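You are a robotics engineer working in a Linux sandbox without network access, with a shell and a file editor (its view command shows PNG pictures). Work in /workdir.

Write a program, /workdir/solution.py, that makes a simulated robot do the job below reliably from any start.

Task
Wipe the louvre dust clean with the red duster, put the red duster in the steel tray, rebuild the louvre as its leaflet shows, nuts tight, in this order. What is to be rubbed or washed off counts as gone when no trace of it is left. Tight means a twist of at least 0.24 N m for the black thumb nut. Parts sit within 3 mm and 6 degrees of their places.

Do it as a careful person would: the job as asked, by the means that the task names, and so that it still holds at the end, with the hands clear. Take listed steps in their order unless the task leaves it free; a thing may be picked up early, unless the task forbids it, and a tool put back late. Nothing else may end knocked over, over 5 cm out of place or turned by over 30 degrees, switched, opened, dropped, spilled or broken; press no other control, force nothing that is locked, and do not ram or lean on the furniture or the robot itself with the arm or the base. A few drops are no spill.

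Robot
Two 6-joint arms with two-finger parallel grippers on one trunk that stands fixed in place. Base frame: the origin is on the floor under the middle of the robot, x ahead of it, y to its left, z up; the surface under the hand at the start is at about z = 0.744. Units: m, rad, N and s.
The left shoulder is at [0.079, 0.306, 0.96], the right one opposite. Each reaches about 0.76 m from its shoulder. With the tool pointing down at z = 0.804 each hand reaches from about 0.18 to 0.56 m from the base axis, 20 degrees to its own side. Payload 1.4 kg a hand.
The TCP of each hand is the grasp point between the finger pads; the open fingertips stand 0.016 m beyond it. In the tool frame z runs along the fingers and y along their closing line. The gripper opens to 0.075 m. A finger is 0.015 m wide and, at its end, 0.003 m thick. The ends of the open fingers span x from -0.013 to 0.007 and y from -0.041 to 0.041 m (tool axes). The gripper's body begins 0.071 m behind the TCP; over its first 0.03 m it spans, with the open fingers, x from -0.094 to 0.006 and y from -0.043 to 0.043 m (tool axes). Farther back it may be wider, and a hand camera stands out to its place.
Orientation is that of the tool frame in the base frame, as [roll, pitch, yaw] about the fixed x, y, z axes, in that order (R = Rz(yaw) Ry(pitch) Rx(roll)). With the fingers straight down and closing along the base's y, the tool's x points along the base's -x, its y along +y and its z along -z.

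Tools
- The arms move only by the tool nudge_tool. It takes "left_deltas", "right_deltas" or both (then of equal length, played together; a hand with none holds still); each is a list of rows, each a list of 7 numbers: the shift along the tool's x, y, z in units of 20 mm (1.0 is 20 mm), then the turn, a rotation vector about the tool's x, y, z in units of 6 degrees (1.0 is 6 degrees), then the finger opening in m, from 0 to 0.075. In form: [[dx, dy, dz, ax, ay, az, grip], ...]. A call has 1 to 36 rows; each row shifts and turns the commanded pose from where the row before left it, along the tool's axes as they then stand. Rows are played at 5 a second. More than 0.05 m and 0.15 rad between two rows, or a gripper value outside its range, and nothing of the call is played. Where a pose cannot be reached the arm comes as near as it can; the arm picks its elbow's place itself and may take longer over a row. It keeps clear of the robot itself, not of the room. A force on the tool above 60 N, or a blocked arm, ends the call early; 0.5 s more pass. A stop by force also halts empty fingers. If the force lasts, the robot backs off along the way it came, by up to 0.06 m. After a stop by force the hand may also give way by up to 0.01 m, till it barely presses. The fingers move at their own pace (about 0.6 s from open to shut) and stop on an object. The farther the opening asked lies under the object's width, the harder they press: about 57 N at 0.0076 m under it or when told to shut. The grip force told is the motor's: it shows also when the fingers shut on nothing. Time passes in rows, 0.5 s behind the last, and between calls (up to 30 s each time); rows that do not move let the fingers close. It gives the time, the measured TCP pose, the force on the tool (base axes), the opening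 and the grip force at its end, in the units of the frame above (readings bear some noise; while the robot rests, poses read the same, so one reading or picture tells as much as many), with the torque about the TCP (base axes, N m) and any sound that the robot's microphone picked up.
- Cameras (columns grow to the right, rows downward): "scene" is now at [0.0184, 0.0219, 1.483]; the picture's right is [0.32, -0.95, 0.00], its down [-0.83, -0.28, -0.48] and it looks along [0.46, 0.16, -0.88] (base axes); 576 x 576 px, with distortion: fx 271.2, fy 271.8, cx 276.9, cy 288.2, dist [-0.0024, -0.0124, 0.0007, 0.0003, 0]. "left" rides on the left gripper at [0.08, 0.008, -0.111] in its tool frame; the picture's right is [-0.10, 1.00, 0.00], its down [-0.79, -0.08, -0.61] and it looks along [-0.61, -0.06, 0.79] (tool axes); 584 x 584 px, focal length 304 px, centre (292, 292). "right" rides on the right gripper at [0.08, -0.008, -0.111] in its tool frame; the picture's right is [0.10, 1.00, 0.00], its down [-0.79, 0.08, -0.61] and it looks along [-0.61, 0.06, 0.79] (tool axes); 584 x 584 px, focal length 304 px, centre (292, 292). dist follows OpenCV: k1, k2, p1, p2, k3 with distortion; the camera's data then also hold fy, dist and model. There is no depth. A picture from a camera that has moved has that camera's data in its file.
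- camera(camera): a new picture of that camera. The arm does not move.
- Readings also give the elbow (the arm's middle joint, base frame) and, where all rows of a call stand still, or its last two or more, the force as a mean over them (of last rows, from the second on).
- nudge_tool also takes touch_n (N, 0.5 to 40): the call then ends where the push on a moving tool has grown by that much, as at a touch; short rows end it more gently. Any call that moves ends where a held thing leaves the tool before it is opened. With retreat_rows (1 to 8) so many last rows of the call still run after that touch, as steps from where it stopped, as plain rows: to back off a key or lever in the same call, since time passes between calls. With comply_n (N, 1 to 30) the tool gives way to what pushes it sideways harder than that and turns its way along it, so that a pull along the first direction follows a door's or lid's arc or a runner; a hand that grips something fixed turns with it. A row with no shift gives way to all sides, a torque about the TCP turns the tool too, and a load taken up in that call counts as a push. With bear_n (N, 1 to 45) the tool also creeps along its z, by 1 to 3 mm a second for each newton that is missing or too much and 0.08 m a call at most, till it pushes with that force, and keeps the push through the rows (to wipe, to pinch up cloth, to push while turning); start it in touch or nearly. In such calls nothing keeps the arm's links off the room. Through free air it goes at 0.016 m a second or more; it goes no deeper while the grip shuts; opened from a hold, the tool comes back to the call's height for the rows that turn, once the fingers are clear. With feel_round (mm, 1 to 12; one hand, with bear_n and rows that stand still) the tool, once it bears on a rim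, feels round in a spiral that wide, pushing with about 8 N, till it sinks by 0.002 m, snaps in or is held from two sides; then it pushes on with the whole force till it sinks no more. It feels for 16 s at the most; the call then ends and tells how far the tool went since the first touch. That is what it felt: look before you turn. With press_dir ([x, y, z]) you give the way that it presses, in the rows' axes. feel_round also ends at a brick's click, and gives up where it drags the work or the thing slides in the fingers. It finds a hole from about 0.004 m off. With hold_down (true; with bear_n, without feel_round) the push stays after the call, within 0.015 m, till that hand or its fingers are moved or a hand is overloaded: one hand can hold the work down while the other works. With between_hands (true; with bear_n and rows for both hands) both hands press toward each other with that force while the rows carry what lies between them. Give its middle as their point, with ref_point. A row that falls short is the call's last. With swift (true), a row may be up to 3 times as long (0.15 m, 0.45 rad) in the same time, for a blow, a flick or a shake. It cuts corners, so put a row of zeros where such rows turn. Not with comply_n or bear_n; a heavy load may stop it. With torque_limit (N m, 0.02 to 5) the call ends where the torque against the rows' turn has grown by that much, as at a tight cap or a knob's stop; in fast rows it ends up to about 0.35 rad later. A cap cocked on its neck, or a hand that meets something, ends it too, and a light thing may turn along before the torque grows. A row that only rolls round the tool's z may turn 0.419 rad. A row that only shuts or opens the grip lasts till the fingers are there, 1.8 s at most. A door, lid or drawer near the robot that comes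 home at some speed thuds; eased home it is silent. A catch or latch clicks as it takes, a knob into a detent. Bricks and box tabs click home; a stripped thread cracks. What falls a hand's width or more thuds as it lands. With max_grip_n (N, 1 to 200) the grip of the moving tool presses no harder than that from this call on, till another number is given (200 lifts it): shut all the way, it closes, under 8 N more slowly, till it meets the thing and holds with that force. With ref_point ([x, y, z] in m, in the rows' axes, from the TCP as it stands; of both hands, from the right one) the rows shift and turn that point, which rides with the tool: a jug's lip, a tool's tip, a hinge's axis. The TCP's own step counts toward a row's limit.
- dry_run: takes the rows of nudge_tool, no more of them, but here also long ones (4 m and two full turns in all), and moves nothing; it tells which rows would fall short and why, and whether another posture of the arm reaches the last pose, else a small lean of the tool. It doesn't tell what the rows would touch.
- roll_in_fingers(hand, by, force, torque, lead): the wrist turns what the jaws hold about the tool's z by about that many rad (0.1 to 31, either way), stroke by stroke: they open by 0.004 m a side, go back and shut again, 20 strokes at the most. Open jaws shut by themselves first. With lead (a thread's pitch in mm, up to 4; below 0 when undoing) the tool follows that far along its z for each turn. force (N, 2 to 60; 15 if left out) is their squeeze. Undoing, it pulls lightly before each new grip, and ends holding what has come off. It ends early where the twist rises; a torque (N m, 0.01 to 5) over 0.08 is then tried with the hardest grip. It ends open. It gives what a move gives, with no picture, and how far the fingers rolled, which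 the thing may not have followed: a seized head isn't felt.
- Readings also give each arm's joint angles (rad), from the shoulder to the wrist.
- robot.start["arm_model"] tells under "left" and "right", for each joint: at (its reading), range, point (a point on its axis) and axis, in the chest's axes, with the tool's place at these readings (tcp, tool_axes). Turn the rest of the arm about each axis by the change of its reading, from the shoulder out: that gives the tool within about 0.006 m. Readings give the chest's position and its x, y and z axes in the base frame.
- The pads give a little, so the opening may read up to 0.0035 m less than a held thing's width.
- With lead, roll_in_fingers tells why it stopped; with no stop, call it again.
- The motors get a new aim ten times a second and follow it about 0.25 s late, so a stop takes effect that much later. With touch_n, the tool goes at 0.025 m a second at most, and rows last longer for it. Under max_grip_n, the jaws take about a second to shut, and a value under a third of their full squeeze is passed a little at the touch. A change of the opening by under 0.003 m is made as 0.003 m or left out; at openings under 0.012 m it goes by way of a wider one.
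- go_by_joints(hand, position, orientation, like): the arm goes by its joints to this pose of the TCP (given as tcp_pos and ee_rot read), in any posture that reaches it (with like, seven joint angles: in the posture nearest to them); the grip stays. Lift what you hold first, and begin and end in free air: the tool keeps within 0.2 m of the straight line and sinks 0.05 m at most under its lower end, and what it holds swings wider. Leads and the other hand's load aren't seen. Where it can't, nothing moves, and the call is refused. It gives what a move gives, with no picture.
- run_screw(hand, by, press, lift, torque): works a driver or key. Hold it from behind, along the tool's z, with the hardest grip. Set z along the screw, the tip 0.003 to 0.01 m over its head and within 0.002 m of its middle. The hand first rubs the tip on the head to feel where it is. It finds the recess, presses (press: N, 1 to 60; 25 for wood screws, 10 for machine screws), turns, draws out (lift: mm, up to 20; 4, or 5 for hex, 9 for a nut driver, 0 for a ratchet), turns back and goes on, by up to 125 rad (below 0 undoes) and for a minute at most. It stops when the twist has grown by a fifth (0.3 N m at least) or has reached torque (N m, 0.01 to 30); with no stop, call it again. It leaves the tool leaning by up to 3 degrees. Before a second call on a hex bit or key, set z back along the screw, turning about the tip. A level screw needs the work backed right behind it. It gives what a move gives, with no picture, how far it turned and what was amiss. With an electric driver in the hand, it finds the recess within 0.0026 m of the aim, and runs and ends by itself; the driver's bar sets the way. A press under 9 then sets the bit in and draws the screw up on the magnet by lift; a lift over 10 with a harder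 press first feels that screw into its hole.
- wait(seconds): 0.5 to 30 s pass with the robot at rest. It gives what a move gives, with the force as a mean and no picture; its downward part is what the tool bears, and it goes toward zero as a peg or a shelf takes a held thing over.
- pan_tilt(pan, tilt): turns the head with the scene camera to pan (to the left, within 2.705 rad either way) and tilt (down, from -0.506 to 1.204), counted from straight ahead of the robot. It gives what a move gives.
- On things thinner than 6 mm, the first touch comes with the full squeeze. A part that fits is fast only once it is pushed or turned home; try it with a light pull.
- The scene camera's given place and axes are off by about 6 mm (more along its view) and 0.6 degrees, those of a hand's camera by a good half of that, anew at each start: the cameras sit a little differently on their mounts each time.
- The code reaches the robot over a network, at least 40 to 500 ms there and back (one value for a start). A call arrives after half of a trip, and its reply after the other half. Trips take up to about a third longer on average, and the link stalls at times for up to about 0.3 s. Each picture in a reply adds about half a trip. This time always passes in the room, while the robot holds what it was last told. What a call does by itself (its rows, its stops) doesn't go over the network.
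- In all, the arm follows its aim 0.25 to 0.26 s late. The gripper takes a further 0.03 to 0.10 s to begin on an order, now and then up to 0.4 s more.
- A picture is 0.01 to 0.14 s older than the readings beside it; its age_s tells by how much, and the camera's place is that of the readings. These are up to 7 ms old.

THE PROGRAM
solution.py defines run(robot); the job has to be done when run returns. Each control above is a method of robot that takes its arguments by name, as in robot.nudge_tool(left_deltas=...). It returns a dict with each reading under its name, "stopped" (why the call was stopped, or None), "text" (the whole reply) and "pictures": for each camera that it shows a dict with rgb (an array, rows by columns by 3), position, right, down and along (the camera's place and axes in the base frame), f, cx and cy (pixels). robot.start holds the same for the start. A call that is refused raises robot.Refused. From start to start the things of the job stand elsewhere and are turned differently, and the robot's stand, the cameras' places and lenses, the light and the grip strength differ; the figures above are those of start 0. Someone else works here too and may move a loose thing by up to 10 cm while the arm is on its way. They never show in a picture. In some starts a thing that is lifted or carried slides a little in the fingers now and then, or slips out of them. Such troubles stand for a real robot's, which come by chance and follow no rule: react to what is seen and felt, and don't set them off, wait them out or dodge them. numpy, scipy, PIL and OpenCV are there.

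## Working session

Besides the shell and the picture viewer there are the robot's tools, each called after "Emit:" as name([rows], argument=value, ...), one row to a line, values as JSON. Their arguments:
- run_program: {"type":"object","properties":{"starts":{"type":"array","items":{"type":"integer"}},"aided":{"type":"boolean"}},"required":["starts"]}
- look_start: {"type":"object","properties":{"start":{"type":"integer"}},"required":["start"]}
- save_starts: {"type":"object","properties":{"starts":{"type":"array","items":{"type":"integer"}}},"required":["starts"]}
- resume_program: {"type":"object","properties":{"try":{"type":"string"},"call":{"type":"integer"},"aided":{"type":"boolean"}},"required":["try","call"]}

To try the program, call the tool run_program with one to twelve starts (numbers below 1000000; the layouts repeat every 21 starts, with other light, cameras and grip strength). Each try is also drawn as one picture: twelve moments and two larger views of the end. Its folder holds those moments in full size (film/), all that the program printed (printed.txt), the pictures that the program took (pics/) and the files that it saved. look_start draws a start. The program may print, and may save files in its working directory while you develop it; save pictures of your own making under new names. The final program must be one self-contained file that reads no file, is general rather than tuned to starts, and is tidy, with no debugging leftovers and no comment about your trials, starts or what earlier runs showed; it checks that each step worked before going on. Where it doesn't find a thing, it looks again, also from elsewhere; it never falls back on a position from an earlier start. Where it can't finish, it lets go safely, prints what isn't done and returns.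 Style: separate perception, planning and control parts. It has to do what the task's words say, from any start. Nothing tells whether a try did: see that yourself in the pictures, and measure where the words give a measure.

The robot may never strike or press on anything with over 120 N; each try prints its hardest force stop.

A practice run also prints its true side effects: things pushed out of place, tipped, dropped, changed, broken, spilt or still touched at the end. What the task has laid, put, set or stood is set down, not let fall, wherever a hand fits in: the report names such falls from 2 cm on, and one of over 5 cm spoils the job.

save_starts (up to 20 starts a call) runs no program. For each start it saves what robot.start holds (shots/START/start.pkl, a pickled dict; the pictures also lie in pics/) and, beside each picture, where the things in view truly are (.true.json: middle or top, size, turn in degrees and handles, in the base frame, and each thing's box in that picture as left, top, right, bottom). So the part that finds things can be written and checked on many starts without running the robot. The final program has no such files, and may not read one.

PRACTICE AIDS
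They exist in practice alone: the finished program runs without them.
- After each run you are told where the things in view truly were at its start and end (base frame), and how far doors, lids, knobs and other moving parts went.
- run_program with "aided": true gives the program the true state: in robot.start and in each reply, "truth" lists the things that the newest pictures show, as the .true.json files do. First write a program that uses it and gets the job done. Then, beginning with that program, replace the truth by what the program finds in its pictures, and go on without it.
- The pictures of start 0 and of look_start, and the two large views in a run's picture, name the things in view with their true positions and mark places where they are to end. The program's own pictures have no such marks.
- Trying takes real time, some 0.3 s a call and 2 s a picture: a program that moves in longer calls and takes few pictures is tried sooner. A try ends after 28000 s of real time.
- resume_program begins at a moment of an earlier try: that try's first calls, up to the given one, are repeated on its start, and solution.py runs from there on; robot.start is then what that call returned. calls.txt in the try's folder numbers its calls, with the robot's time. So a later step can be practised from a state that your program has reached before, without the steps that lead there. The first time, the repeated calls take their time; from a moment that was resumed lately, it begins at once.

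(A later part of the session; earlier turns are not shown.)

```bash
cd /workdir && cat src/85_handling.py
```

```text
# ======================================================================================================
# Control: taking parts up and fitting them
# ======================================================================================================


class Seat:
    """How a kind of part goes into its place, and where an end of it may stay (aside, up) if it does not.

    Lengths are in mm, and heights count from where the part ends.
    """

    def __init__(self, part, tones, misfits, clear, entry, rest=0, play=0.8, bias=0, leads_with=0, pitch=0, shown_at=0, slack=(4, 6)):
        self.part, self.tones, self.pitch = part, tones, pitch * DEG
        self.misfits = [np.array([0, aside, up]) * MM for aside, up in misfits]
        self.clear, self.entry, self.rest, self.play, self.bias, self.shown_at = np.array([clear, entry, rest, play, bias, shown_at]) * MM
        self.slack = np.array([9, *slack]) * MM
        self.key = pose([leads_with * MM, 0, -part.size[2]])

    def holds(self, goal, place):
        """Whether a part that is seen at this place is down in the seat."""
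        ends = ends_of(self.part, inv(goal) @ place)
        misses = ends[ends[:, 0].argsort()] - ends_of(self.part, pose())
        level = misses[:, 2].max() < max(0.0045, self.clear / 4) and place[2, 2] > 0.95
        return bool(level and np.abs(misses[:, 1]).max() < 0.004 and (np.abs(misses.mean(0)) < self.slack).all())


SEATS = {seat.part: seat for seat in (
    Seat(VANE, ["light", "yellow"], [(0, 26)], clear=26, entry=22, play=1.1, bias=1.4, shown_at=15),
    Seat(BAR, ["dark", "bluish"], [(0, 8), (5, 8), (-5, 8)], clear=8, entry=8, shown_at=-14, slack=(1.4, 3.1)),
    Seat(STRIP, ["bluish", "dark"], [(0, 20), (20, 0), (-20, 0)], clear=20, entry=18.5, leads_with=-148.5, pitch=-4),
    Seat(NUT, ["dark"], [], clear=14, entry=14, rest=5.5, bias=0.8))}


class Fitter:
    """Takes rigid parts up, sets them down and works them into their seats."""

    SAG = 0.012
    BEFORE_GRASP = [(-25, 0, 60), (-25, 0, 80), (-10, 0, 60), (0, 0, 60), (0, 0, 80), (0, 0, 100)]
    AFTER_RELEASE = np.array([(ahead, aside, up) for aside in (100, 70, 40) for up in (60, 90) for ahead in (-15, 10, -45)])

    def __init__(self, workplace):
        self.workplace, self.room = workplace, workplace.room
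        self.grasp = self.in_hand = None
        self.misgrasps = self.misfits = 0

    @property
    def holding(self):
        if self.grasp is None:
            return False
        width, height = self.grasp.thing.part.size[1:]
        return 0.45 * width < self.grasp.arm.opening < 1.35 * width + height * abs(self.grasp.hold[2, 1])

    def look_closely(self, plan):
        """The thing that a plan is for, as the hand's camera sees it from just above."""
        self.workplace.use(plan.arm)
        self.workplace.travel(plan.arm, lookout(self.room, plan.arm.calibration, plan.tool, self.BEFORE_GRASP), grip=Hand.OPEN)
        return self.workplace.seen_again(plan.thing, plan.arm)

    def plan(self, things, goals):
        """A grasp for one of the goals; else one for a stopover; else a drag. Also tells whether it is the first."""
        part, arms = things[0].part, self.workplace.arms
        direct = plan = best_grasp(self.room, arms, things, goals)
        places = stopovers(self.room, arms, part, goals) if np.isinf(plan.cost) else []
        if places:
            plan = best_grasp(self.room, arms, things, places, rough=True)
        if np.isinf(plan.cost) and part is NUT:
            plan = best_drag(self.room, arms, things, lambda nut: best_grasp(self.room, arms, [nut], goals + places).cost < 4)
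        if np.isinf(plan.cost):
            for thing in things:
                self.workplace.refute(thing)
            raise Trouble(f"no hand can get at the {part.name}")
        return plan, plan is direct

    def take(self, things, goals):
        """Picks up the handiest of these things in such a way that it can go to one of the goals."""
        viewed = []
        for _ in range(12):
            plan, direct = self.plan(things, goals)
            alike = [arm is plan.arm and norm(untwist(inv(tool) @ plan.tool) * np.repeat([0.03, 1], 3)) < 0.03 for arm, tool in viewed]
            if not any(alike[-1:]):
                viewed.append((plan.arm, plan.tool))
                planned_for, plan.thing = plan.thing.place, self.look_closely(plan)
                things = [plan.thing]
                if not any(alike) or np.abs(ends_of(plan.thing.part, plan.thing.place) - ends_of(plan.thing.part, planned_for)).max() > 0.012:
                    continue
            if direct:
                return self.pick(plan)
            if isinstance(plan, Drag):
                plan.arm.drag(plan.tool, plan.way)
                plan.thing.place = shifted(plan.thing.place, 0.8 * plan.way)
            else:
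                self.pick(plan)
                self.set_down()
            viewed = []
        raise Trouble(f"the {things[0].part.name} does not come to hand")

    def pick(self, grasp):
        arm, thing, tool = grasp.arm, grasp.thing, raised(grasp.tool, -0.002 * min(self.misgrasps, 2))
        above = raised(tool, grasp.grip.depth + 0.01)
        arm.glide(raised(tool, HOVER - 0.01), grasp.grip.opening, step=0.01)
        arm.glide(above, step=0.008)
        arm.settle(above, 0.0015)
        for _ in range(2):
            arm.press(tool)
            if abs(arm.miss(tool)[5]) < 0.002:
                break
        arm.set_fingers(0, grasp.grip.force)
        self.grasp, self.room.held, self.misfits = grasp, thing, 0
        self.misgrasps = 0 if self.holding else self.misgrasps + 1
        self.in_hand = grasp.grip.between_pads(inv(arm.tool) @ thing.place @ grasp.turn, arm.opening)
        if self.holding:
            self.room.bare_stands += [(thing.part, box) for box in thing.stand]
            thing.stand = []
            arm.glide(raised(tool, HOVER), step=0.008)
        if not self.holding:
            raise Trouble(f"the fingers did not get the {thing.part.name}")

    def carry(self, height):
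        """Brings the part over its goal and looks how it sits in the fingers. Tells whether it is seen there."""
        arm, part, tool = self.grasp.arm, self.grasp.thing.part, self.grasp.goal @ inv(self.in_hand)
        seat = SEATS[part]
        tool = shifted(tool, seat.shown_at * self.grasp.goal[:3, 0])
        self.workplace.travel(arm, raised(tool, max(height + 0.02, 0.055)), apply(self.in_hand, part.skin() - self.SAG * UP))
        for lift in (0, 0.008):
            arm.glide(raised(tool, height + lift), step=0.008)
            picture = self.workplace.picture(arm)
            if not self.holding:
                raise Trouble(f"the {part.name} has slipped out of the fingers")
            place = held_place(picture, part, arm.tool @ self.in_hand, arm.tool @ pose(Grip.PAD), seat.tones)
            if place is not None:
                self.in_hand = inv(arm.tool) @ place
                return True
        return False

    def set_down(self):
        """Lowers the part onto a flat place."""
        self.carry(0.025)
        self.grasp.arm.glide(raised(self.grasp.goal @ inv(self.in_hand), 0.025))
        self.grasp.arm.press(raised(self.grasp.goal @ inv(self.in_hand), self.grasp.overhang - 0.002))
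        self.release()

    def put_back(self):
        """Sets the part down where it was taken from, to be looked for anew."""
        thing = self.grasp.thing
        self.grasp.goal = thing.place @ self.grasp.turn
        self.set_down()
        self.room.lose(thing)

    def put_aside(self):
        """Sets the part down at a stopover that this grasp reaches, or else where it was taken from."""
        arm, thing = self.grasp.arm, self.grasp.thing
        places = [place @ turn for place in stopovers(self.room, self.workplace.arms, thing.part, [self.grasp.goal]) for turn in self.grasp.grip.turns]
        places = np.array([thing.place @ self.grasp.turn] + places)
        costs = hand_costs(self.room, arm.calibration, raised(places @ inv(self.in_hand), self.grasp.overhang + 0.005), arm.opening + 0.008, [thing])
        self.grasp.goal = places[np.argmin(np.r_[10, costs[1:]])]
        self.set_down()

    def rake(self, nut, is_handy, goal):
        """Draws a far nut nearer with a trim strip, and puts the strip down on the way to its goal."""
        strokes = rake_strokes(self.room, nut, is_handy)
        if not strokes:
            self.workplace.refute(nut)
            raise Trouble("a nut cannot be drawn within reach")
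        self.take(self.room.all_of(STRIP), [place for place, _ in strokes])
        _, way = min(strokes, key=lambda stroke: norm(place_of(stroke[0]) - place_of(self.grasp.goal)))
        self.carry(0.04)
        self.grasp.arm.drag(raised(self.grasp.goal @ inv(self.in_hand), -0.003), way)
        self.room.things.remove(nut)
        self.grasp.goal = goal
        self.put_aside()

    def insert(self):
        """Works the part into its seat. Tells whether it has gone in far enough to be let go."""
        arm, seat = self.grasp.arm, SEATS[self.grasp.thing.part]
        key, hold = self.grasp.goal @ seat.key, inv(self.in_hand @ seat.key)
        entering, point = key @ pose([seat.bias, 0, 0], rot_about(1, seat.pitch)) @ hold, place_of(inv(hold))
        self.misfits += 1
        arm.poise(raised(entering, seat.clear + 0.004), point, seat.play)
        if not self.work_in(entering, point, seat):
            return False
        if seat.part is STRIP:
            return self.swing_onto_far_stud(key, hold)
        home = raised(entering, seat.rest - 0.003)
        arm.press(home)
        if seat.part is BAR:
            for along in (-0.001, 0.001):
                self.swing(home, key @ pose([-BAR.size[0] / 2, 0, 0]), 0.8, along, pitch=0.7)
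        if arm.miss(home)[5] > 0.006:
            arm.play(arm.led(shifted(home, np.c_[np.tile(circle(0.003, count=6), (2, 1)), np.zeros(12)])))
            arm.press(home)
        return self.holding and arm.miss(entering)[5] < seat.clear - 0.001

    def work_in(self, tool, point, seat):
        """Presses the part past the height at which it enters its seat; where it stays on top, it feels round ever wider."""
        arm = self.grasp.arm
        for reach in (0, 0.004) if seat.part is NUT else (0, 0.004, 0.007):
            if reach:
                arm.comb(raised(tool, arm.miss(tool)[5] + 0.001), point, reach)
            arm.press(shifted(tool, np.r_[bool(reach) * arm.miss(tool)[3:5], seat.entry - 0.01]))
            miss = (apply(arm.tool, [point]) - apply(tool, [point]))[0]
            if miss[2] < seat.entry - 0.0048:
                return norm(miss[:2]) < (0.006 if seat.part in (BAR, NUT) else 0.009) and miss[2] > seat.rest - 0.003
        if seat.part is BAR:
            return miss[2] < seat.entry - 0.0015 and norm(miss[:2]) < 0.0045
        return self.is_caught(tool, point)

    def is_caught(self, tool, point):
        """Whether the seat keeps a point of the part from moving sideways. A part that has slid in the fingers is in sooner."""
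        arm, places = self.grasp.arm, []
        tool, aside = raised(tool, arm.miss(tool)[5] + 0.001), 0.008 * self.grasp.goal[:3, 1]
        for side in (1, -1, 0):
            arm.press(shifted(tool, side * aside), step=0.004)
            places.append(apply(arm.tool, [point])[0])
        return norm(places[0] - places[1]) < 0.007

    def swing(self, tool, pivot, angle, along, pitch=0.0):
        """Swings the part to and fro about its near end, so that its far end passes over where it has to drop in."""
        yaws = angle * DEG * np.sin(np.arange(1, 17) * np.pi / 8)
        tools = pivot @ flat_pose(along, 0, 0, yaws) @ pose(rotation=rot_about(1, pitch * DEG)) @ inv(pivot) @ tool
        self.grasp.arm.play(self.grasp.arm.led(tools))

    def swing_onto_far_stud(self, key, hold):
        """With the strip on its near stud, swings it about that stud until it is seen to lie flat and straight."""
        arm, low = self.grasp.arm, raised(key @ hold, 0.001)
        arm.press(low)
        for angle, along in ((1.0, 0), (1.5, 0.002), (2.0, -0.002), (2.6, 0)):
            self.swing(low, key, angle, along)
            fit = Fit(self.workplace.picture(arm), STRIP, self.grasp.goal, spread((0.5, 2.5, 1.2), 0.7), key, tones=SEATS[STRIP].tones)
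            if fit.share > 0.45 and fit.place[2, 3] - self.grasp.goal[2, 3] < 0.0075:
                return abs(fit.motion[2]) < 1.8 * DEG
        return False

    def release(self):
        arm, thing = self.grasp.arm, self.grasp.thing
        arm.play([arm.q, arm.q], [arm.grip, thing.part.size[1] + 0.009])
        thing.place, thing.astray = self.grasp.goal, thing.part is not NUT or self.grasp.goal[2, 3] > TABLE + 0.018
        self.grasp = self.room.held = None
        arm.glide(raised(arm.tool, 0.04), step=0.008)

    def sits_right(self, arm, tool, part, goal, rest=0.0):
        """Tells whether a part is down in its seat. Looks from both sides of a tool pose, and in doubt from farther off."""
        seat, seated, pictures = SEATS[part], raised(goal, rest), []
        self.workplace.use(arm)
        for side in (1, -1):
            view = lookout(self.room, arm.calibration, tool, self.AFTER_RELEASE * [1, side, 1], steeply=True)
            self.workplace.travel(arm, view, grip=Hand.OPEN)
            pictures.append(self.workplace.picture(arm))
        self.room.things = [thing for thing in self.room.things if not (thing.part is part and SEARCHES[part].overlap(goal, thing.place))]
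        screens = [thing.box() for thing in self.room.things if thing.fitted]
        seen = seated_place(pictures, part, seated, seat.misfits, seat.tones, screens)
        if seen is None or (part is not VANE and not seat.holds(seated, seen)):
            farther = self.workplace.look_about(arm, part, goal)
            opinions = self.workplace.hunt(pictures + farther, part, goal), seen, seated_place(farther, part, seated, seat.misfits, seat.tones, screens)
            seen = next((place for place in opinions if place is not None), None)
        if seen is None:
            return False
        fitted = seat.holds(seated, seen)
        self.room.things.append(Thing(part, goal if fitted else seen, fitted, not fitted))
        return fitted


class NutDriver:
    """Turns a nut down its stud stroke by stroke. The light grip slips before it could harm the thread."""

    RUNNING_GRIP, TIGHTENING_GRIP = 20, 50
    SEATED, TIGHT = 0.14, 0.45
    ROW_TURN = 0.25

    def __init__(self, workplace, nut):
        self.turning = min((Turning(workplace.room, arm, nut) for arm in workplace.arms),
                           key=lambda turning: turning.cost + 0.4 * turning.arm.parked)
        if np.isinf(self.turning.cost):
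            raise Trouble("no hand can turn the nut")
        self.arm, self.yaw = self.turning.arm, (self.turning.first + self.turning.last) / 2
        workplace.use(self.arm)
        workplace.travel(self.arm, raised(self.turning.tools(self.yaw), HOVER), grip=Hand.OPEN)
        workplace.picture(self.arm)
        self.arm.glide(raised(self.turning.tools(self.yaw), 0.025), Turning.OPENING, step=0.008)
        self.arm.settle(raised(self.turning.tools(self.yaw), 0.025), 0.002)
        self.arm.press(self.turning.tools(self.yaw))

    def sweep(self, start, end):
        return np.linspace(start, end, int(abs(end - start) / self.ROW_TURN) + 2)[1:]

    def stroke(self, start, end, force):
        """Opens, goes round to the start, shuts and turns to the end. Tells whether the nut held back."""
        back, forth = np.r_[self.yaw, self.sweep(self.yaw, start)], np.r_[start, self.sweep(start, end)]
        joints = self.arm.led(self.turning.tools(np.r_[back, forth]))
        joints[0] = self.arm.aimed_joints
        grips = np.r_[np.full(len(back), Turning.OPENING), np.zeros(len(forth))]
        slipped = not self.arm.play(joints, grips, may_stop=True, swift=True, max_grip_n=force)
        self.yaw = min(forth, key=lambda yaw: norm(self.arm.miss(self.turning.tools(yaw))[:3]))
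        return slipped or self.arm.moment[2] > self.SEATED

    def tighten(self):
        """Turns on in small steps with a firm grip. Tells whether the nut stood the twist that makes it tight."""
        start = min(self.turning.first, (self.turning.first + self.turning.last) / 2 + 0.35)
        self.stroke(start, start, self.TIGHTENING_GRIP)
        for _ in range(7):
            yaws = np.linspace(self.yaw, self.yaw - 0.11, 4)[1:]
            self.arm.play(self.arm.led(self.turning.tools(yaws)), may_stop=True)
            self.yaw = yaws[-1]
            if self.arm.moment[2] > self.TIGHT:
                return True
        return False

    def run_down(self):
        first, last = self.turning.first, self.turning.last
        strokes = range(int(9 * 2 * np.pi / (first - last)))
        tight = any(self.stroke(first, last, self.RUNNING_GRIP) and self.tighten() for _ in strokes) or self.tighten()
        self.arm.play([self.arm.q, self.arm.q], [self.arm.grip, Turning.OPENING], may_stop=True)
        self.arm.glide(raised(self.arm.tool, 0.04), Turning.OPENING, step=0.008)
        return tight


# ======================================================================================================
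# Control: working with the duster
# ======================================================================================================


class Wiper:
    """Pinches the duster up, wipes with it and lays it down."""

    ALOFT = 0.14
    LANES = np.array([(128, -132), (128, 132), (138, 132), (138, -132), (146, -132), (146, 132), (133, 132), (133, -132)]) * MM

    def __init__(self, workplace):
        self.workplace, self.room, self.arm = workplace, workplace.room, None

    def aloft(self, tool):
        return within_reach(self.arm.calibration, raised(tool, self.ALOFT - tool[2, 3]))

    def load(self):
        hanging = place_of(self.arm.tool) + np.array([(0.04, 0, -0.1), (-0.04, 0, -0.1), (0, 0.04, -0.1), (0, -0.04, -0.1)])
        return apply(inv(self.arm.tool), hanging)

    def has_duster(self):
        """Whether the duster hangs from the fingers; if not, where it lies is no longer known."""
        if self.arm is not None and self.arm.opening < 0.002:
            picture = self.workplace.picture(self.arm)
            red = picture.share_of("red", apply(self.arm.tool, np.stack(grid((0.012, 0.018), span(0.006, 0.003), [0.016]), -1)))
            if not red or red < 0.3:
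                self.room.things.remove(self.room.held)
                self.arm = self.room.held = None
        return self.arm is not None

    def pinches(self, cloth):
        return {arm: Pinch(self.room, arm, cloth) for arm in self.workplace.arms}

    def is_handy(self, cloth):
        return min(pinch.cost for pinch in self.pinches(cloth).values()) < 1.3

    def drawn_near(self):
        """Finds the duster, and draws it nearer if a hand could at best pinch its hem."""
        for drags_left in (2, 1, 0):
            self.workplace.find({DUSTER: 1})
            cloths = self.room.all_of(DUSTER)
            if not cloths:
                raise Trouble("the duster is not to be found")
            drag = drags_left and not self.is_handy(cloths[0]) and best_drag(self.room, self.workplace.arms, cloths, self.is_handy)
            if not drag or np.isinf(drag.cost):
                return cloths[0]
            self.come_over(drag.arm, drag.tool, drag.thing)
            drag.arm.drag(drag.tool, drag.way)
            self.room.things.remove(drag.thing)

    def come_over(self, arm, tool, cloth):
        self.workplace.use(arm)
        self.workplace.travel(arm, within_reach(arm.calibration, raised(tool, 0.09)), grip=Hand.OPEN)
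        red = self.workplace.picture(arm).share_of("red", cloth.points[norm(cloth.points - place_of(tool)) < 0.06])
        if red is not None and red < 0.65:
            self.room.things.remove(cloth)
            raise Trouble("the duster is not where it was seen")

    def take(self, pinch):
        arm, cloth = pinch.arm, pinch.cloth
        if np.isinf(pinch.cost):
            self.room.things.remove(cloth)
            raise Trouble("no hand can get at the duster")
        self.come_over(arm, pinch.tool, cloth)
        arm.glide(raised(pinch.tool, 0.05), Pinch.OPENING, step=0.01)
        arm.press(pinch.tool)
        arm.set_fingers(0)
        self.arm, self.room.held = arm, cloth
        arm.glide(raised(pinch.tool, HOVER), step=0.012)
        arm.glide(self.aloft(pinch.tool), step=0.02)
        if not self.has_duster():
            raise Trouble("the fingers did not get the duster")

    def fetch_for(self, points):
        """Gets the duster into a hand that reaches these points, by way of the other hand if need be."""
        costs = {arm: leaning(self.room, arm, points)[1] for arm in self.workplace.arms}
        if np.isinf(min(costs.values())):
            raise Trouble("no hand reaches there with the duster")
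        for _ in range(3):
            if not self.has_duster():
                pinches = self.pinches(self.drawn_near())
                self.take(pinches[min(pinches, key=lambda arm: pinches[arm].cost + min(costs[arm], 12))])
            if np.isfinite(costs[self.arm]):
                return
            self.lay(self.meeting_place())
        raise Trouble("the duster cannot be handed over")

    def meeting_place(self):
        """Where this hand can lay the duster down and the other can pinch it up."""
        other = self.workplace.other(self.arm)
        spots = free_spots(self.room, [arm.calibration for arm in self.workplace.arms], 0.05, most=8)
        loose = [thing.box() for thing in self.room.things if thing.part is not DUSTER]
        spots += [spot for spot in np.array([(0, v, TABLE) for v in (-0.06, -0.03, 0, 0.03)]) if self.room.distance(spot[None, None], loose)[0] > 0.045]
        costs = [leaning(self.room, self.arm, [spot + 0.02 * UP])[1] + Pinch(self.room, other, Cloth(spot[None], np.ones(1))).cost for spot in spots]
        if not np.isfinite(costs).any():
            raise Trouble("there is no place to hand the duster over")
        return spots[np.argmin(costs)]

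    def lay(self, spot):
        """Lowers the duster onto a spot, lets go and looks where it lies."""
        arm, tips = self.arm, spot + 0.02 * UP
        tool = on_fingertips(tips, leaning(self.room, arm, [tips])[0])
        self.workplace.travel(arm, self.aloft(tool), self.load())
        arm.glide(raised(tool, HOVER), step=0.015)
        arm.press(tool, step=0.01)
        arm.set_fingers(0.035)
        self.room.things.remove(self.room.held)
        arm.glide(raised(tool, HOVER), Hand.OPEN, step=0.01)
        arm.glide(self.aloft(tool), step=0.02)
        self.arm = self.room.held = None
        self.workplace.overview([DUSTER, TRAY])

    def stroke_ends(self):
        return np.c_[self.LANES, np.full(len(self.LANES), 0.008)]

    def wipe(self, depth):
        """Lands the duster on the far rail so that it trails inward, and strokes to and fro along the band."""
        arm = self.arm
        axes = leaning(self.room, arm, self.stroke_ends())[0]
        self.workplace.travel(arm, self.aloft(on_fingertips(np.array([0.06, -0.06, 0]), axes)), self.load())
        arm.press(on_fingertips(np.r_[self.LANES[0], 0.012], axes), step=0.015)
        path = np.vstack([np.linspace(a, b, int(norm(b - a) / 0.02) + 2)[1:] for a, b in zip(self.LANES, self.LANES[1:])])
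        arm.play(arm.led(on_fingertips(np.c_[path, np.full(len(path), -depth)], axes)))
        arm.glide(self.aloft(arm.tool), step=0.02)

    def dust_left(self):
        """Looks at the band from several places, past the duster. Tells whether any dust shows."""
        clean, dusty = np.zeros(len(BAND)), np.zeros(len(BAND))
        for v in (-0.07, 0.07, -0.13, 0.13, 0.0):
            if ((clean > 0) & (clean >= dusty)).mean() > 0.997:
                break
            joints, _ = viewpoint(self.room, self.arm.calibration, self.arm.q, [(0.15, v, 0)], nearest=0.2, gap=0.01, load=self.load())
            if joints is not None:
                self.arm.play(self.workplace.way_to(self.arm, joints, self.load()))
                seen, dust = dust_in(self.workplace.picture(self.arm))
                clean, dusty = clean + (seen & ~dust), dusty + dust
        return (dusty > clean).sum() > 5
```

```bash
cd /workdir && cat src/80_cell.py src/55_strays.py
```

```text
# ======================================================================================================
# Control: looking, and moving through the room
# ======================================================================================================


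SURVEY = [np.stack(grid(u + span(0.1, 0.025), v + span(0.125, 0.025), [TABLE]), -1)
          for u, v in ((0, 0.47), (0, 0.3), (0.24, 0.47), (0.26, 0.22), (0.26, 0), (0.26, -0.25), (0, -0.3), (0.03, -0.47))]


class Workplace:
    """The two arms, the cameras and what is known of the room. One arm works while the other is parked."""

    def __init__(self, robot):
        self.robot = robot
        self.arms = [Arm(robot, "left", 1), Arm(robot, "right", -1)]
        self.scene_whites, self.refuted = [], []
        self.base = inv(self.frame_in_base())
        self.room = Room(self.base)
        for arm in self.arms:
            mount = camera_mount(Picture(robot.start["pictures"][arm.name]), arm.reading, arm.opening)
            arm.calibration = Calibration(arm.kinematics, self.base, mount)
        self.room.table, self.room.leaflet = find_furniture(self.scene_picture(robot.start))

    def clear_view(self):
        """Parks both arms, turns the head to the frame and takes stock of the furniture."""
        frame = place_of(inv(self.base))
        self.robot.pan_tilt(pan=float(np.arctan2(frame[1], frame[0] + 0.05) / 2), tilt=1.0)
        for arm in self.arms[::-1]:
            self.park(arm)
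        table, self.room.leaflet = find_furniture(self.scene_picture())
        if table[3] > self.room.table[3] + 0.05:
            self.arms[0].parked = False
        self.room.table = np.r_[table[0], max(table[1], self.room.table[1]), table[2], max(table[3], self.room.table[3])]
        if not self.arms[0].parked:
            self.clear_view()

    def frame_in_base(self):
        place = find_frame(Picture(self.robot.start["pictures"]["scene"]))
        for pan in (0.0, 0.6, -0.6):
            if place is None:
                self.robot.pan_tilt(pan=pan, tilt=1.0)
                place = find_frame(Picture(self.robot.camera(camera="scene")["pictures"]["scene"]))
        if place is None:
            raise Trouble("the louvre's frame is not to be seen")
        return place

    def screens(self):
        """Blocks that may hide the frame's edges."""
        blocks = [thing.box(0.001) for thing in self.room.things if thing.fitted]
        return blocks + [Box(raised(block.middle, 0.011), (0.009, 0.009, 0.022)) for block in STUD_BLOCKS]

    def register(self, picture, doubt, whites):
        """Sets a picture's camera pose by the frame's edges and its colours by the frame's white."""
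        fit = Fit(picture, FRAME, pose(), doubt, picture.camera, self.screens())
        found = fit.matched > 40 and fit.share > 0.55
        if found:
            picture.camera = inv(fit.place) @ picture.camera
            white = white_in(picture, self.screens())
            whites += [] if white is None else [white]
        picture.balance(np.median(whites, 0) if whites else np.ones(3))
        return fit if found else None

    def scene_picture(self, reply=None):
        picture = Picture((reply or self.robot.camera(camera="scene"))["pictures"]["scene"])
        picture.camera = self.base @ picture.told
        picture.cover(self.arms[0].silhouette() + self.arms[1].silhouette() + [self.room.platform.corners()], 6)
        self.register(picture, spread(0.5, 5), self.scene_whites)
        return picture

    def picture(self, arm):
        """A picture from a hand's camera. Each one that shows the frame also improves the arm's calibration."""
        picture = Picture(self.robot.camera(camera=arm.name)["pictures"][arm.name])
        arm.q = arm.kinematics.inverse(picture.told @ inv(arm.told_mount))
        picture.camera = arm.calibration.camera(arm.q)
        blocks = [apply(arm.tool, corners) for corners in Hand.blocks_in_view(arm.opening)]
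        picture.cover(blocks, 3)
        picture.cover(self.other(arm).silhouette() + [self.room.platform.grown(0.01).corners()], 10)
        fit = self.register(picture, 2.25 * arm.calibration.doubt(arm.q), arm.whites)
        if fit:
            arm.calibration.learn(arm.q, picture.camera, fit.information)
        return picture

    def way_to(self, arm, joints, load=None, grip=None):
        """Rows that take an arm to these joint angles round all that stands in the room."""
        opening = max(arm.opening, grip or 0)
        path, gap = route(self.room, arm.calibration, arm.aimed_joints, joints, opening, load)
        return arm.paced(path, 1.0 if load is None else 0.7)

    def travel(self, arm, tool, load=None, grip=None):
        arm.play(self.way_to(arm, arm.calibration.joints(tool), load, grip), grip)
        arm.anchor()
        arm.trim[:] = 0

    def park(self, arm):
        if not arm.parked:
            self.room.idle_arm = self.other(arm).blocks()
            arm.play(self.way_to(arm, parking_place(self.room, arm.calibration)))
            arm.parked = True
        self.room.idle_arm = arm.blocks()

    def other(self, arm):
        return self.arms[arm is self.arms[0]]

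    def use(self, arm):
        """Clears the way for an arm, and calibrates it before its first work."""
        self.park(self.other(arm))
        if not arm.calibration.views:
            self.calibrate(arm)

    def look(self, arm, points, **wishes):
        joints, _ = viewpoint(self.room, arm.calibration, arm.q, points, **wishes)
        if joints is None:
            raise Trouble(f"the {arm.name} hand finds no place to look from")
        arm.play(self.way_to(arm, joints, grip=Hand.OPEN), Hand.OPEN)
        return self.picture(arm)

    def calibrate(self, arm):
        outward = -place_of(arm.calibration.root)
        heading, side = np.arctan2(outward[1], outward[0]), arm.kinematics.side
        whole = [(-0.1, -0.13, 0), (-0.1, 0.13, 0), (0.15, 0.13, 0), (0.15, -0.13, 0)]
        self.look(arm, whole, nearest=0.3, gap=0.06)
        for u, v, turn, nearest in ((0.06, 0.1, 55, 0.2), (-0.04, 0.1, -15, 0.17), (0.05, -0.06, -55, 0.2), (0.1, 0, 10, 0.24)):
            self.look(arm, (u, side * v, 0), yaw=heading + side * turn * DEG, nearest=nearest, gap=0.04)
        if len(arm.calibration.views) < 3:
            raise Trouble(f"the {arm.name} camera does not find the frame")

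    def take_stock(self, picture, parts, area=None):
        """Puts what a picture shows of these kinds of things in place of what was known of them there."""
        room, fresh = self.room, []
        area = room.area_round(np.zeros(3), 1) if area is None else area
        for part in parts:
            view = picture if part is DUSTER else picture.without(room.all_but(part))
            known = [thing for thing in room.all_of(part) if not thing.astray]
            found = things_in(view, part, area)
            for old in known:
                points = apply(old.place, part.skin())
                in_sight = view.shows(points) & (points[:, :2] > area[::2]).all(1) & (points[:, :2] < area[1::2]).all(1)
                if in_sight.mean() > 0.85 or any(new.is_same_as(old) for new in found):
                    room.things.remove(old)
            room.things += found
            fresh += found
        return fresh

    def all_round(self, thing, picture):
        """All things of this kind that a picture shows round the place of this one."""
        if not thing.astray:
            return self.take_stock(picture, [thing.part], self.room.area_round(place_of(thing.place), 0.11 + thing.part.size[0] / 2))
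        fit = Fit(picture, thing.part, thing.place, spread((0.3, 0.5, 1), (3, 3, 1)), tones=SEATS[thing.part].tones + ["off table"])
        if fit.share < 0.45:
            return []
        thing.place = fit.place
        self.room.things.append(thing)
        return [thing]

    def seen_again(self, thing, arm=None):
        """The thing as it is now: from where an arm stands above it, or else from farther off."""
        self.room.things.remove(thing)
        found = arm and self.all_round(thing, self.picture(arm))
        if not found:
            arm = arm or self.nearest_arm(place_of(thing.place))
            self.use(arm)
            found = self.all_round(thing, self.look(arm, thing.box().corners(), nearest=0.2))
        if not found:
            self.refute(thing)
            raise Trouble(f"the {thing.part.name} is not where it was seen")
        return min(found, key=lambda other: norm(place_of(inv(thing.place) @ other.place) / thing.part.size))

    def refute(self, thing):
        """Notes that a thing is not where it was seen. It may be close by."""
        self.refuted.append(place_of(thing.place))
        self.room.lose(thing)

    def times_refuted(self, place):
        return sum(norm(place_of(place) - other) < 0.015 for other in self.refuted)

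    def overview(self, parts):
        for arm in self.arms:
            self.park(arm)
        picture = self.scene_picture()
        for thing in self.take_stock(picture, parts):
            if self.times_refuted(thing.place):
                self.room.things.remove(thing)
        return picture

    def nearest_arm(self, point):
        return min(self.arms, key=lambda arm: norm(place_of(arm.calibration.root) - point))

    def find(self, wanted):
        """Looks until as many loose things of each kind are known as wanted: from above, then with the hands."""
        def lacking():
            return [part for part, count in wanted.items() if len(self.room.all_of(part)) < count]

        if lacking():
            picture = self.overview(lacking())
            for points in sorted(SURVEY, key=lambda points: picture.shows(points, FRAME_BLOCKS).mean()):
                if lacking():
                    arm = self.nearest_arm(points.mean(0))
                    self.use(arm)
                    self.take_stock(self.look(arm, points, nearest=0.22, gap=0.05), lacking())

    def look_about(self, arm, part, near):
        """Pictures from three sides of a place where a part may lie."""
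        ground, pictures = flat_pose(*place_of(near)[:2], -0.002, yaw_of(near)), []
        for side in (0, 1, -1):
            if part is NUT:
                points, yaw = NUT.box(near, 0.02).corners(), heading_to(arm.calibration, place_of(near)) + side
            else:
                points, yaw = apply(ground, np.stack(grid(span(0.56, 0.28) * part.size[0], side * 0.06 + span(0.05, 0.05), [0]), -1)), None
            pictures.append(self.look(arm, points, nearest=0.2, yaw=yaw))
        return pictures

    def hunt(self, pictures, part, near):
        """The place of one more part that these pictures show, however it lies; or None."""
        known = [thing.place for thing in self.room.things if thing.part is part]
        for place in Hunt(pictures, part, place_of(near), self.room.low_blocks()).places():
            if self.times_refuted(place) < 2 and not any(coincide(part, place, other) for other in known):
                return place
        return None

    def hunt_for(self, part, near):
        if part is VANE:
            return
        arm = min(self.arms, key=lambda arm: norm(place_of(arm.calibration.root) - place_of(near)) + 0.1 * arm.parked)
        self.use(arm)
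        place = self.hunt(self.look_about(arm, part, near), part, near)
        if place is not None:
            self.room.things.append(Thing(part, place, astray=not (part is NUT and place[2, 3] < TABLE + 0.018)))

    def one_more(self, part):
        """The loose parts of a kind. Looks for those that were lost, then for those laid out, then everywhere."""
        room = self.room
        for thing in [thing for thing in room.lost if thing.part is part]:
            room.lost.remove(thing)
            self.hunt_for(part, raised(thing.place, -max(thing.place[2, 3], 0)))
        self.find({part: 1})
        for u, v in [(0, 0), (0.13, 0), *(points.mean(0)[:2] for points in SURVEY)]:
            if not room.all_of(part):
                self.hunt_for(part, flat_pose(u, v, 0, np.pi / 2 * (u > 0.2 or v == 0)))
        return room.all_of(part)


def laid(part, a, b, roll):
    """The places at which a long part's middle line runs through pairs of points."""
    yaw, rise = np.arctan2((b - a)[:, 1], (b - a)[:, 0]), np.arcsin((b - a)[:, 2] / norm(b - a))
    return pose((a + b) / 2, rot_about(2, yaw) @ rot_about(1, -rise) @ rot_about(0, roll)) @ pose(part.size[2] / 2 * UP)


def rolled(part, place, angle):
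    """The place of a part that is rolled over on the spot by a multiple of a right angle."""
    result = place @ pose(-part.size[2] / 2 * UP, rot_about(0, angle)) @ pose(part.size[2] / 2 * UP)
    return raised(result, (np.abs(result[2, 1:3]) - np.abs(place[2, 1:3])) @ part.size[1:] / 2)


def notches_agree(picture, place):
    """How much more a tie bar at this place shows of the vanes' spacing along its lower half than along its upper half."""
    rim, tangents = along_edges(ring_of(rectangle(-5, 5, -16, 0)), 1.5 * MM)
    lines = np.roll(rim, 1, 1)[:, None] + np.outer(np.arange(-125, 126, 2) * MM, [1, 0, 0])
    ray = apply(inv(place), [picture.eye])[0, 1:]
    facing = np.maximum(np.cross(tangents, UP)[:, :2] @ ray / norm(ray), 0)
    light = np.log(picture.read(picture.tone("light"), picture.project(apply(place, lines))) + 10).reshape(len(rim), len(SLOTS), -1)
    whole = picture.shows(apply(place, lines)).reshape(light.shape).all((0, 2))
    if whole.sum() < 3:
        return 0
    ripple = soft(np.median(light[:, whole] - light[:, whole].mean(2, keepdims=True), 1).std(1), 0.015, 0.06)
    lower, upper = ((ripple * facing)[half].sum() / (facing[half].sum() + 0.3) for half in (rim[:, 1] < -0.008, rim[:, 1] >= -0.008))
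    return lower - upper


class Hunt:
    """Looks for a part in several pictures of one place, however it may have come to rest on what stands there."""

    TONES = {BAR: ["not green", "dark", "light"], STRIP: ["bluish", "off table"], NUT: ["dark", "off table"]}
    CONVINCING = {BAR: 1.45, STRIP: 1.0, NUT: 0.56}
    LEVELS = np.arange(TABLE, 0.036, 0.0025)
    CELL, REACH = 0.002, 0.5

    def __init__(self, pictures, part, middle, blocks):
        self.pictures, self.part, self.middle, self.tones = pictures, part, middle[:2], self.TONES[part]
        self.relief = np.full((int(2 * self.REACH / self.CELL),) * 2, TABLE, np.float32)
        for corners in sorted((block.corners() for block in blocks), key=lambda corners: corners[:, 2].max()):
            cv2.fillConvexPoly(self.relief, cv2.convexHull(self.cells(corners).round().astype(np.int32)), corners[:, 2].max())

    def cells(self, points):
        return (points[..., :2] - self.middle + self.REACH) / self.CELL

    def misfit(self, points, reach):
        """How deep points lie in what stands there, and how far above all that stands within reach of them."""
        lowest, highest = cv2.erode(self.relief, np.ones((5, 5))), cv2.dilate(self.relief, np.ones((int(2 * reach / self.CELL),) * 2))
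        return Picture.read(lowest, self.cells(points), TABLE) - points[..., 2], points[..., 2] - Picture.read(highest, self.cells(points), TABLE)

    def ridges(self, picture, roll):
        """Pairs of pixels between which a stretch of a long part may lie."""
        yaws, along, aside = grid(span(89, 2) * DEG, span(0.16, self.part.size[0] / 4), span(0.2, 0.003))
        axes = rot_about(2, yaws)
        middles = np.r_[self.middle, -0.012] + along[:, None] * axes[..., 0] + aside[:, None] * axes[..., 1]
        ends = middles[:, None] + np.array([[-0.35], [0.35]]) * self.part.size[0] * axes[:, None, :, 0]
        ends = ends[picture.shows(middles) | (np.arange(len(ends)) == 0)]
        scores = sides_of(picture, self.part, laid(self.part, ends[:, 0], ends[:, 1], roll), span(0.35, 0.05), self.tones, 2)[0].mean(1)
        for _ in range(16):
            if scores.max() > 0.12:
                a, b = ends[scores.argmax()]
                scores[np.abs(np.cross(ends - a, b - a)[..., 2]).max(1) < 0.012 * norm(b - a)] = 0
                a, b = (end + np.outer(shifts, np.cross(UP, b - a)) for end, shifts in zip((a, b), grid(*[span(0.02, 0.004)] * 2)))
                best = sides_of(picture, self.part, laid(self.part, a, b, roll), span(0.35, 0.025), self.tones, 1.2)[0].mean(1).argmax()
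                yield picture.project(np.array([a[best], b[best]]))

    def at_rest(self, picture, pixels, roll):
        """The resting place along a ridge on which all pictures agree best, after a figure for how well they do."""
        a, b = (picture.on_levels(pixel, levels) for pixel, levels in zip(pixels, grid(self.LEVELS, self.LEVELS)))
        places, stations = laid(self.part, a, b, roll), span(0.9, 0.025)
        plain, shown = np.mean([sides_of(view, self.part, places, stations, self.tones) for view in self.pictures], 0)
        width, height = np.abs(rot_about(0, roll) @ self.part.size)[1:]
        keel = apply(places, np.c_[stations, 0 * stations, 0 * stations - 0.5] * self.part.size) - height / 2 * UP
        gains, sunk, aloft = (np.lib.stride_tricks.sliding_window_view(values, 41, 1) for values in (plain - 0.15 * shown, *self.misfit(keel, width / 2 + 0.003)))
        unrest = np.maximum(sunk[..., 1:-1].max(2), np.maximum(aloft[..., :22].min(2), aloft[..., 19:].min(2)))
        scores = 1.5 * gains.mean(2) - (plain - 0.15 * shown).sum(1, keepdims=True) / 82 - 0.35 * soft(unrest, 0.001, 0.012)
        best, shift = np.unravel_index(scores.argmax(), scores.shape)
        return scores.max(), places[best] @ pose([stations[shift + 20] * self.part.size[0], 0, 0])

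    def fitted(self, place, doubt=spread((1, 0.2, 0.4), (0.6, 1, 0.6))):
        return fit_to_views(self.pictures, self.part, place, doubt, screens=FRAME_CORE, tones=self.tones)

    def long_parts(self):
        options = [self.at_rest(picture, pixels, roll) for picture in self.pictures
                   for roll in ([0] if self.part is STRIP else [0, np.pi / 2]) for pixels in self.ridges(picture, roll)]
        for score, place in sorted(options, key=lambda option: -option[0] - self.right_way_up(option[1])[0])[:10]:
            place, plainness = by_ends(self.pictures, self.part, self.fitted(place)[0], self.tones[:2], 0.06 * self.part.size[0])
            agreement, place = self.right_way_up(place)
            place, share = self.fitted(place)
            yield score + share + 0.3 * plainness + agreement - self.CONVINCING[self.part], place

    def right_way_up(self, place):
        """Only the tie bar's sides differ. Tells how well the best of them agrees, and the place that goes with it."""
        if self.part is not BAR:
            return 0, place
        places = [rolled(BAR, place, quarter * np.pi / 2) for quarter in range(4)]
        agreements = [np.mean([notches_agree(picture, place) for picture in self.pictures]) for place in places]
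        return max(agreements), places[np.argmax(agreements)]

    def nuts(self):
        for picture in self.pictures:
            for rough in SEARCHES[NUT].rough_places(picture, np.add.outer(self.middle, [-0.15, 0.15]).ravel(), 14):
                tops = picture.on_levels(picture.project(place_of(rough)), self.LEVELS + NUT.size[2])
                for top in tops[np.abs(self.misfit(tops - NUT.size[2] * UP, 0.008)[1]) < 0.0013]:
                    place = self.fitted(pose(top), spread(0.1, (3, 3, 1)))[0]
                    yield np.sort([self.roundness(view, place) for view in self.pictures])[-2:].mean() - self.CONVINCING[NUT], place

    def roundness(self, picture, place):
        """How plainly a black nut stands out all round at this place."""
        points, tangents = NUT.outline(apply(inv(place), [picture.eye])[0])
        rim = apply(place, points)
        plain = picture.agreement(picture.project(rim), picture.normals(rim, tangents), self.tones, 1.5) * picture.shows(rim, FRAME_CORE)
        return np.mean(plain ** 4) * soft(picture.share_of("black", apply(place, NUT.top())) or 0, 0.1, 0.3)

    def places(self):
        """All convincing places, the best first."""
        options = sorted(self.nuts() if self.part is NUT else self.long_parts(), key=lambda option: -option[0])
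        return [place for merit, place in options if merit > 0]
```

```bash
cd /workdir && cat lg stp | head -40; ./lg 032_start112 88 300 2>&1 | cut -c1-220 | head -120
```

```text
#!/usr/bin/env python
"""lg run from to [pic]: compact log"""
import sys,glob,re
d=sorted(glob.glob('/workdir/runs/%s*'%sys.argv[1]),key=len)[0];a,b=int(sys.argv[2]),int(sys.argv[3]);o=''
for l in open(d+'/log.txt'):
    m=re.match(r'\[(\d+)\] (.*)',l)
    if m and a<=int(m[1])<=b and (len(sys.argv)>4 or not m[2].startswith('pic')):
        t=re.sub(r' +',' ',m[2]).replace('[ ','[').replace(' ]',']').replace('. ',' ').replace('.]',']').replace('=== CHECKPOINT ','== ').replace('.0,',',').replace(',','').replace('-0 ','0 ').replace('np.float64','')
        o+=(' |'+t.replace(' press ','') if t.startswith(' press') else f'\n{m[1]} {t}'[:230])
print(o)
#!/usr/bin/env python
"""stp run pattern: compact log of the steps whose name matches"""
import re,sys,glob,subprocess
for d in sorted(glob.glob('/workdir/runs/%s*'%sys.argv[1])):
    cs=[(int(m[1]),m[2]) for l in open(d+'/log.txt') if (m:=re.match(r'\[(\d+)\] === CHECKPOINT (.*) t ',l))]+[(9999,'')]
    for (a,n),(b,_) in zip(cs,cs[1:]):
        if re.search(sys.argv[2],n):
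            o=subprocess.run(['/workdir/st',d.split('/')[-1],str(a+1),str(b)],capture_output=True,text=True).stdout
            o=re.sub(r'poise \[[^]]*\] ','',o);o=re.sub(r' mine \[[^]]*\]','',o) if len(sys.argv)<4 else o
            o=re.sub(r'\[\S+ \S+ \S+\] yaw \S+ tilt (\S+) roll (\S+) +(\|[^f]*)fingers \S+ \S+ \n',r't\1 r\2',o)
            print(re.sub(r'== \d+_start','',o).replace('\n',' ').replace('True','+').replace('False','NO').replace('  ',' '))

88 stock [1 1 2 9 1 5]
88 == fitting vane 1 t 168.9 real 535
91 stock vane(-45312) vane(-42283) vane(-42260) [1 1 2 9 1 5]
91 grasp left 3.12 [-26.6 312.5 -6.1] yaw 2.8 tilt -20.0 roll 0.0 -> [18.3 112 -3.7] yaw -0.0 tilt -20.0 roll 0.0 |[-3 0.2 -0.2] 1.3
95 fingers 0.003 57.2
100 held True fit 51/68/150 [-0.2 0 0 -0.1 0 0] ['true' ([16.4 114.8 18.0] 10)] mine [24.1 114.5 22.3 -0]
109  poise [0.8 -4 -0.1 2.3]
110  SLID vane [-2 1 5] tilt 0 h 11 |[-9.9 1.2 11.8] 8.8
110 comb 4.0 |[-4.9 -0.4 12.7] 7.5
113 comb 7.0 |[-1.3 -1.1 5.9] 3.6 |[-3.1 -2.4 -0.2] 0.4 |[-6.2 6.2 -2] 3.1 |[-4.8 0.7 -1.1] 0.7
120 caught False
120 in False ane [-5.3 0.5 18]
120 TROUBLE the vane does not go into its seat |[0.5 -1.5 -6.9] -0.6
125 held True fit 35/70/150 [0 0.1 0 0 -0.1 0.1] ['true' ([5.1 110.3 22.0] 4)] mine [12 109.8 21.4 -0.1]
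131  poise [0 0.1 0.4 0.1] |[1.2 -0.2 7.7] 4.7
132 comb 4.0 |[0.4 0 12.7] 8.5
135 comb 7.0 |[-0.6 -1 1.7] 1.0
139 in True ane [7.2 -0.5 13.8] |[4.1 -1.3 5.2] 5.6
148  seen [0.2 0.1]
148 sits True ['true' ([-0.5 112.6 -14.0] 0)]
148 == fitting vane 2 t 276.5 real 662
151 stock vane(-44285) vane(-42257) vane(-41233) [1 1 2 8 1 5]
151 grasp left 2.48 [-12.2 286.8 -5.4] yaw 2.9 tilt -10.0 roll 0.0 -> [31.4 84 -3.1] yaw -0.0 tilt -10.0 roll 0.0 |[-0.2 0.1 0] 2.1
155  MOVED vane [-38 255] by [0 -4 -0] 19
155  MOVED vane [-37 229] by [1 -4 -0] 19
155  MOVED vane [-35 203] by [0 -4 -0] 19
155 fingers 0.003 56.7
160 held True fit 38/62/150 [-0.2 -0.1 0 0 0.1 -0.1] ['true' ([18.6 84.5 15.0] 12)] mine [15.6 85 23.1 0.2]
162  poise [0 -0.8 0.4 -0.8] |[0.5 0.2 10.1] 5.3
163 comb 4.0 |[1.3 -0.9 4.8] 3.7
166 in True ane [8.1 0.7 16.6] |[6.5 -1.7 18.4] 11.3 |[6.1 -1.7 18.4] 13.6
177  seen [-13.1 6.7]
177 sits False ['true' ([10.1 83.4 -5.0] 13)]
177 TROUBLE the vane is not seen down in its seat |[-1.2 1.7 -2.8] -0.9
184  seen [-13 7.4]
184 sits False ['true' ([10.1 83.4 -5.0] 13)]
187 grasp left 0.95 [6.1 83.5 4.8] yaw -0.2 tilt 17.9 roll 0.2 -> [-1.5 84 -3.2] yaw -0.0 tilt 5.0 roll 0.0 |[0.2 -0.2 0.2] 1.3
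191 fingers 0.003 57.0
196 held True fit 47/63/150 [0 -0.2 0 0.1 0 -0] ['true' ([13.5 84.7 24.0] 1)] mine [12.8 83.6 24.1 -0.1]
200  poise [0 -0.6 0.3 0.6] |[-0.7 -0.6 0.3] 1.0
201 in True ane [-0.7 -0.7 12.3] |[0.1 -0.2 2.6] 3.0
210  seen [0.2 0.4]
210 sits True ['true' ([1.1 84.5 -14.0] 0)]
210 == fitting vane 3 t 360.1 real 743
213 stock vane(-41223) vane(-43258) vane(-39196) [1 1 2 8 1 5]
213 grasp left 2.57 [-11.2 259.5 -5.9] yaw 3.3 tilt -10.0 roll 0.0 -> [31.4 56 -3.1] yaw -0.0 tilt -10.0 roll 0.0 |[-2.3 0.7 -1] 0.8
217 fingers 0.003 56.9
222 held True fit 41/68/150 [-0.1 0.1 0 -0.1 0 0] ['true' ([18 55.9 22.0] 5)] mine [39.5 55.9 24.2 -0.1]
231  poise [0.2 -0.9 -1.6 1.3]
232  SLID vane [-1 1 4] tilt 1 h 10 |[-3.5 -0.8 10.5] 8.7
232 comb 4.0 |[-2.3 -0.8 11.2] 6.2
235 comb 7.0
236  SLID vane [19 13 -27] tilt 0 h 11
237  SLID vane [2 9 7] tilt 0 h 4
238  SLID vane [-21 -24 22] tilt 6 h 2 |[0.5 -2 1.7] 4.1
239 in True ane [5.7 -2.6 13.7]
240  SLID vane [18 30 -7] tilt 0 h -10 |[4.6 -1.2 6.1] 7.1
241  SLID vane [-17 -30 12] tilt 13 h -13 |[4.1 -2 2.8] 5.6
250  seen [12.5 5.5]
250 sits False ['true' ([-16.2 54.7 -4.0] 14)]
250 TROUBLE the vane is not seen down in its seat |[-0.6 0.8 0.6] -2.0
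257  seen [12.6 6]
257 sits False ['true' ([-16.2 54.7 -4.0] 14)]
260 grasp left 0.3 [-27 54.2 9.9] yaw 0.6 tilt -12.6 roll 0.2 -> [-28.5 56 -3] yaw -0.0 tilt -0.0 roll 0.0 |[-0.9 0.7 -1.5] 1.4
264 fingers 0.003 56.9
269 held True fit 40/52/150 [0 -0.1 0 0 -0.1 0] ['true' ([-0.2 57.1 22.0] 1)] mine [-0.6 56.5 24.5 0]
276  poise [0 -0.8 0.3 -0.7] |[-0.3 0.1 0.1] 0.6
277 in True ane [-0.3 0.1 12.1] |[-0.8 0.1 5.5] 4.9
286  seen [-0.1 0.5]
286 sits True ['true' ([0.8 56.9 -14.0] 0)]
286 == fitting vane 4 t 472.6 real 861
286 TROUBLE no hand can get at the vane
286 TROUBLE no hand can get at the vane
289 stock vane(-38232) vane(-39201) [1 1 2 6 1 5]
292 stock vane(-37229) vane(-38200) [1 1 2 6 1 5]
292 grasp left 1.99 [-37 200.6 -6.9] yaw 3.3 tilt -10.0 roll 0.0 -> [1.4 28 -3.1] yaw -0.0 tilt -10.0 roll 0.0 |[-2.8 1.2 -0.8] 0.9
296  MOVED vane [-36 225] by [0 -4 -0] 19
296  MOVED vane [-35 199] by [0 -3 -0] 1
296 fingers 0.003 57.1
```

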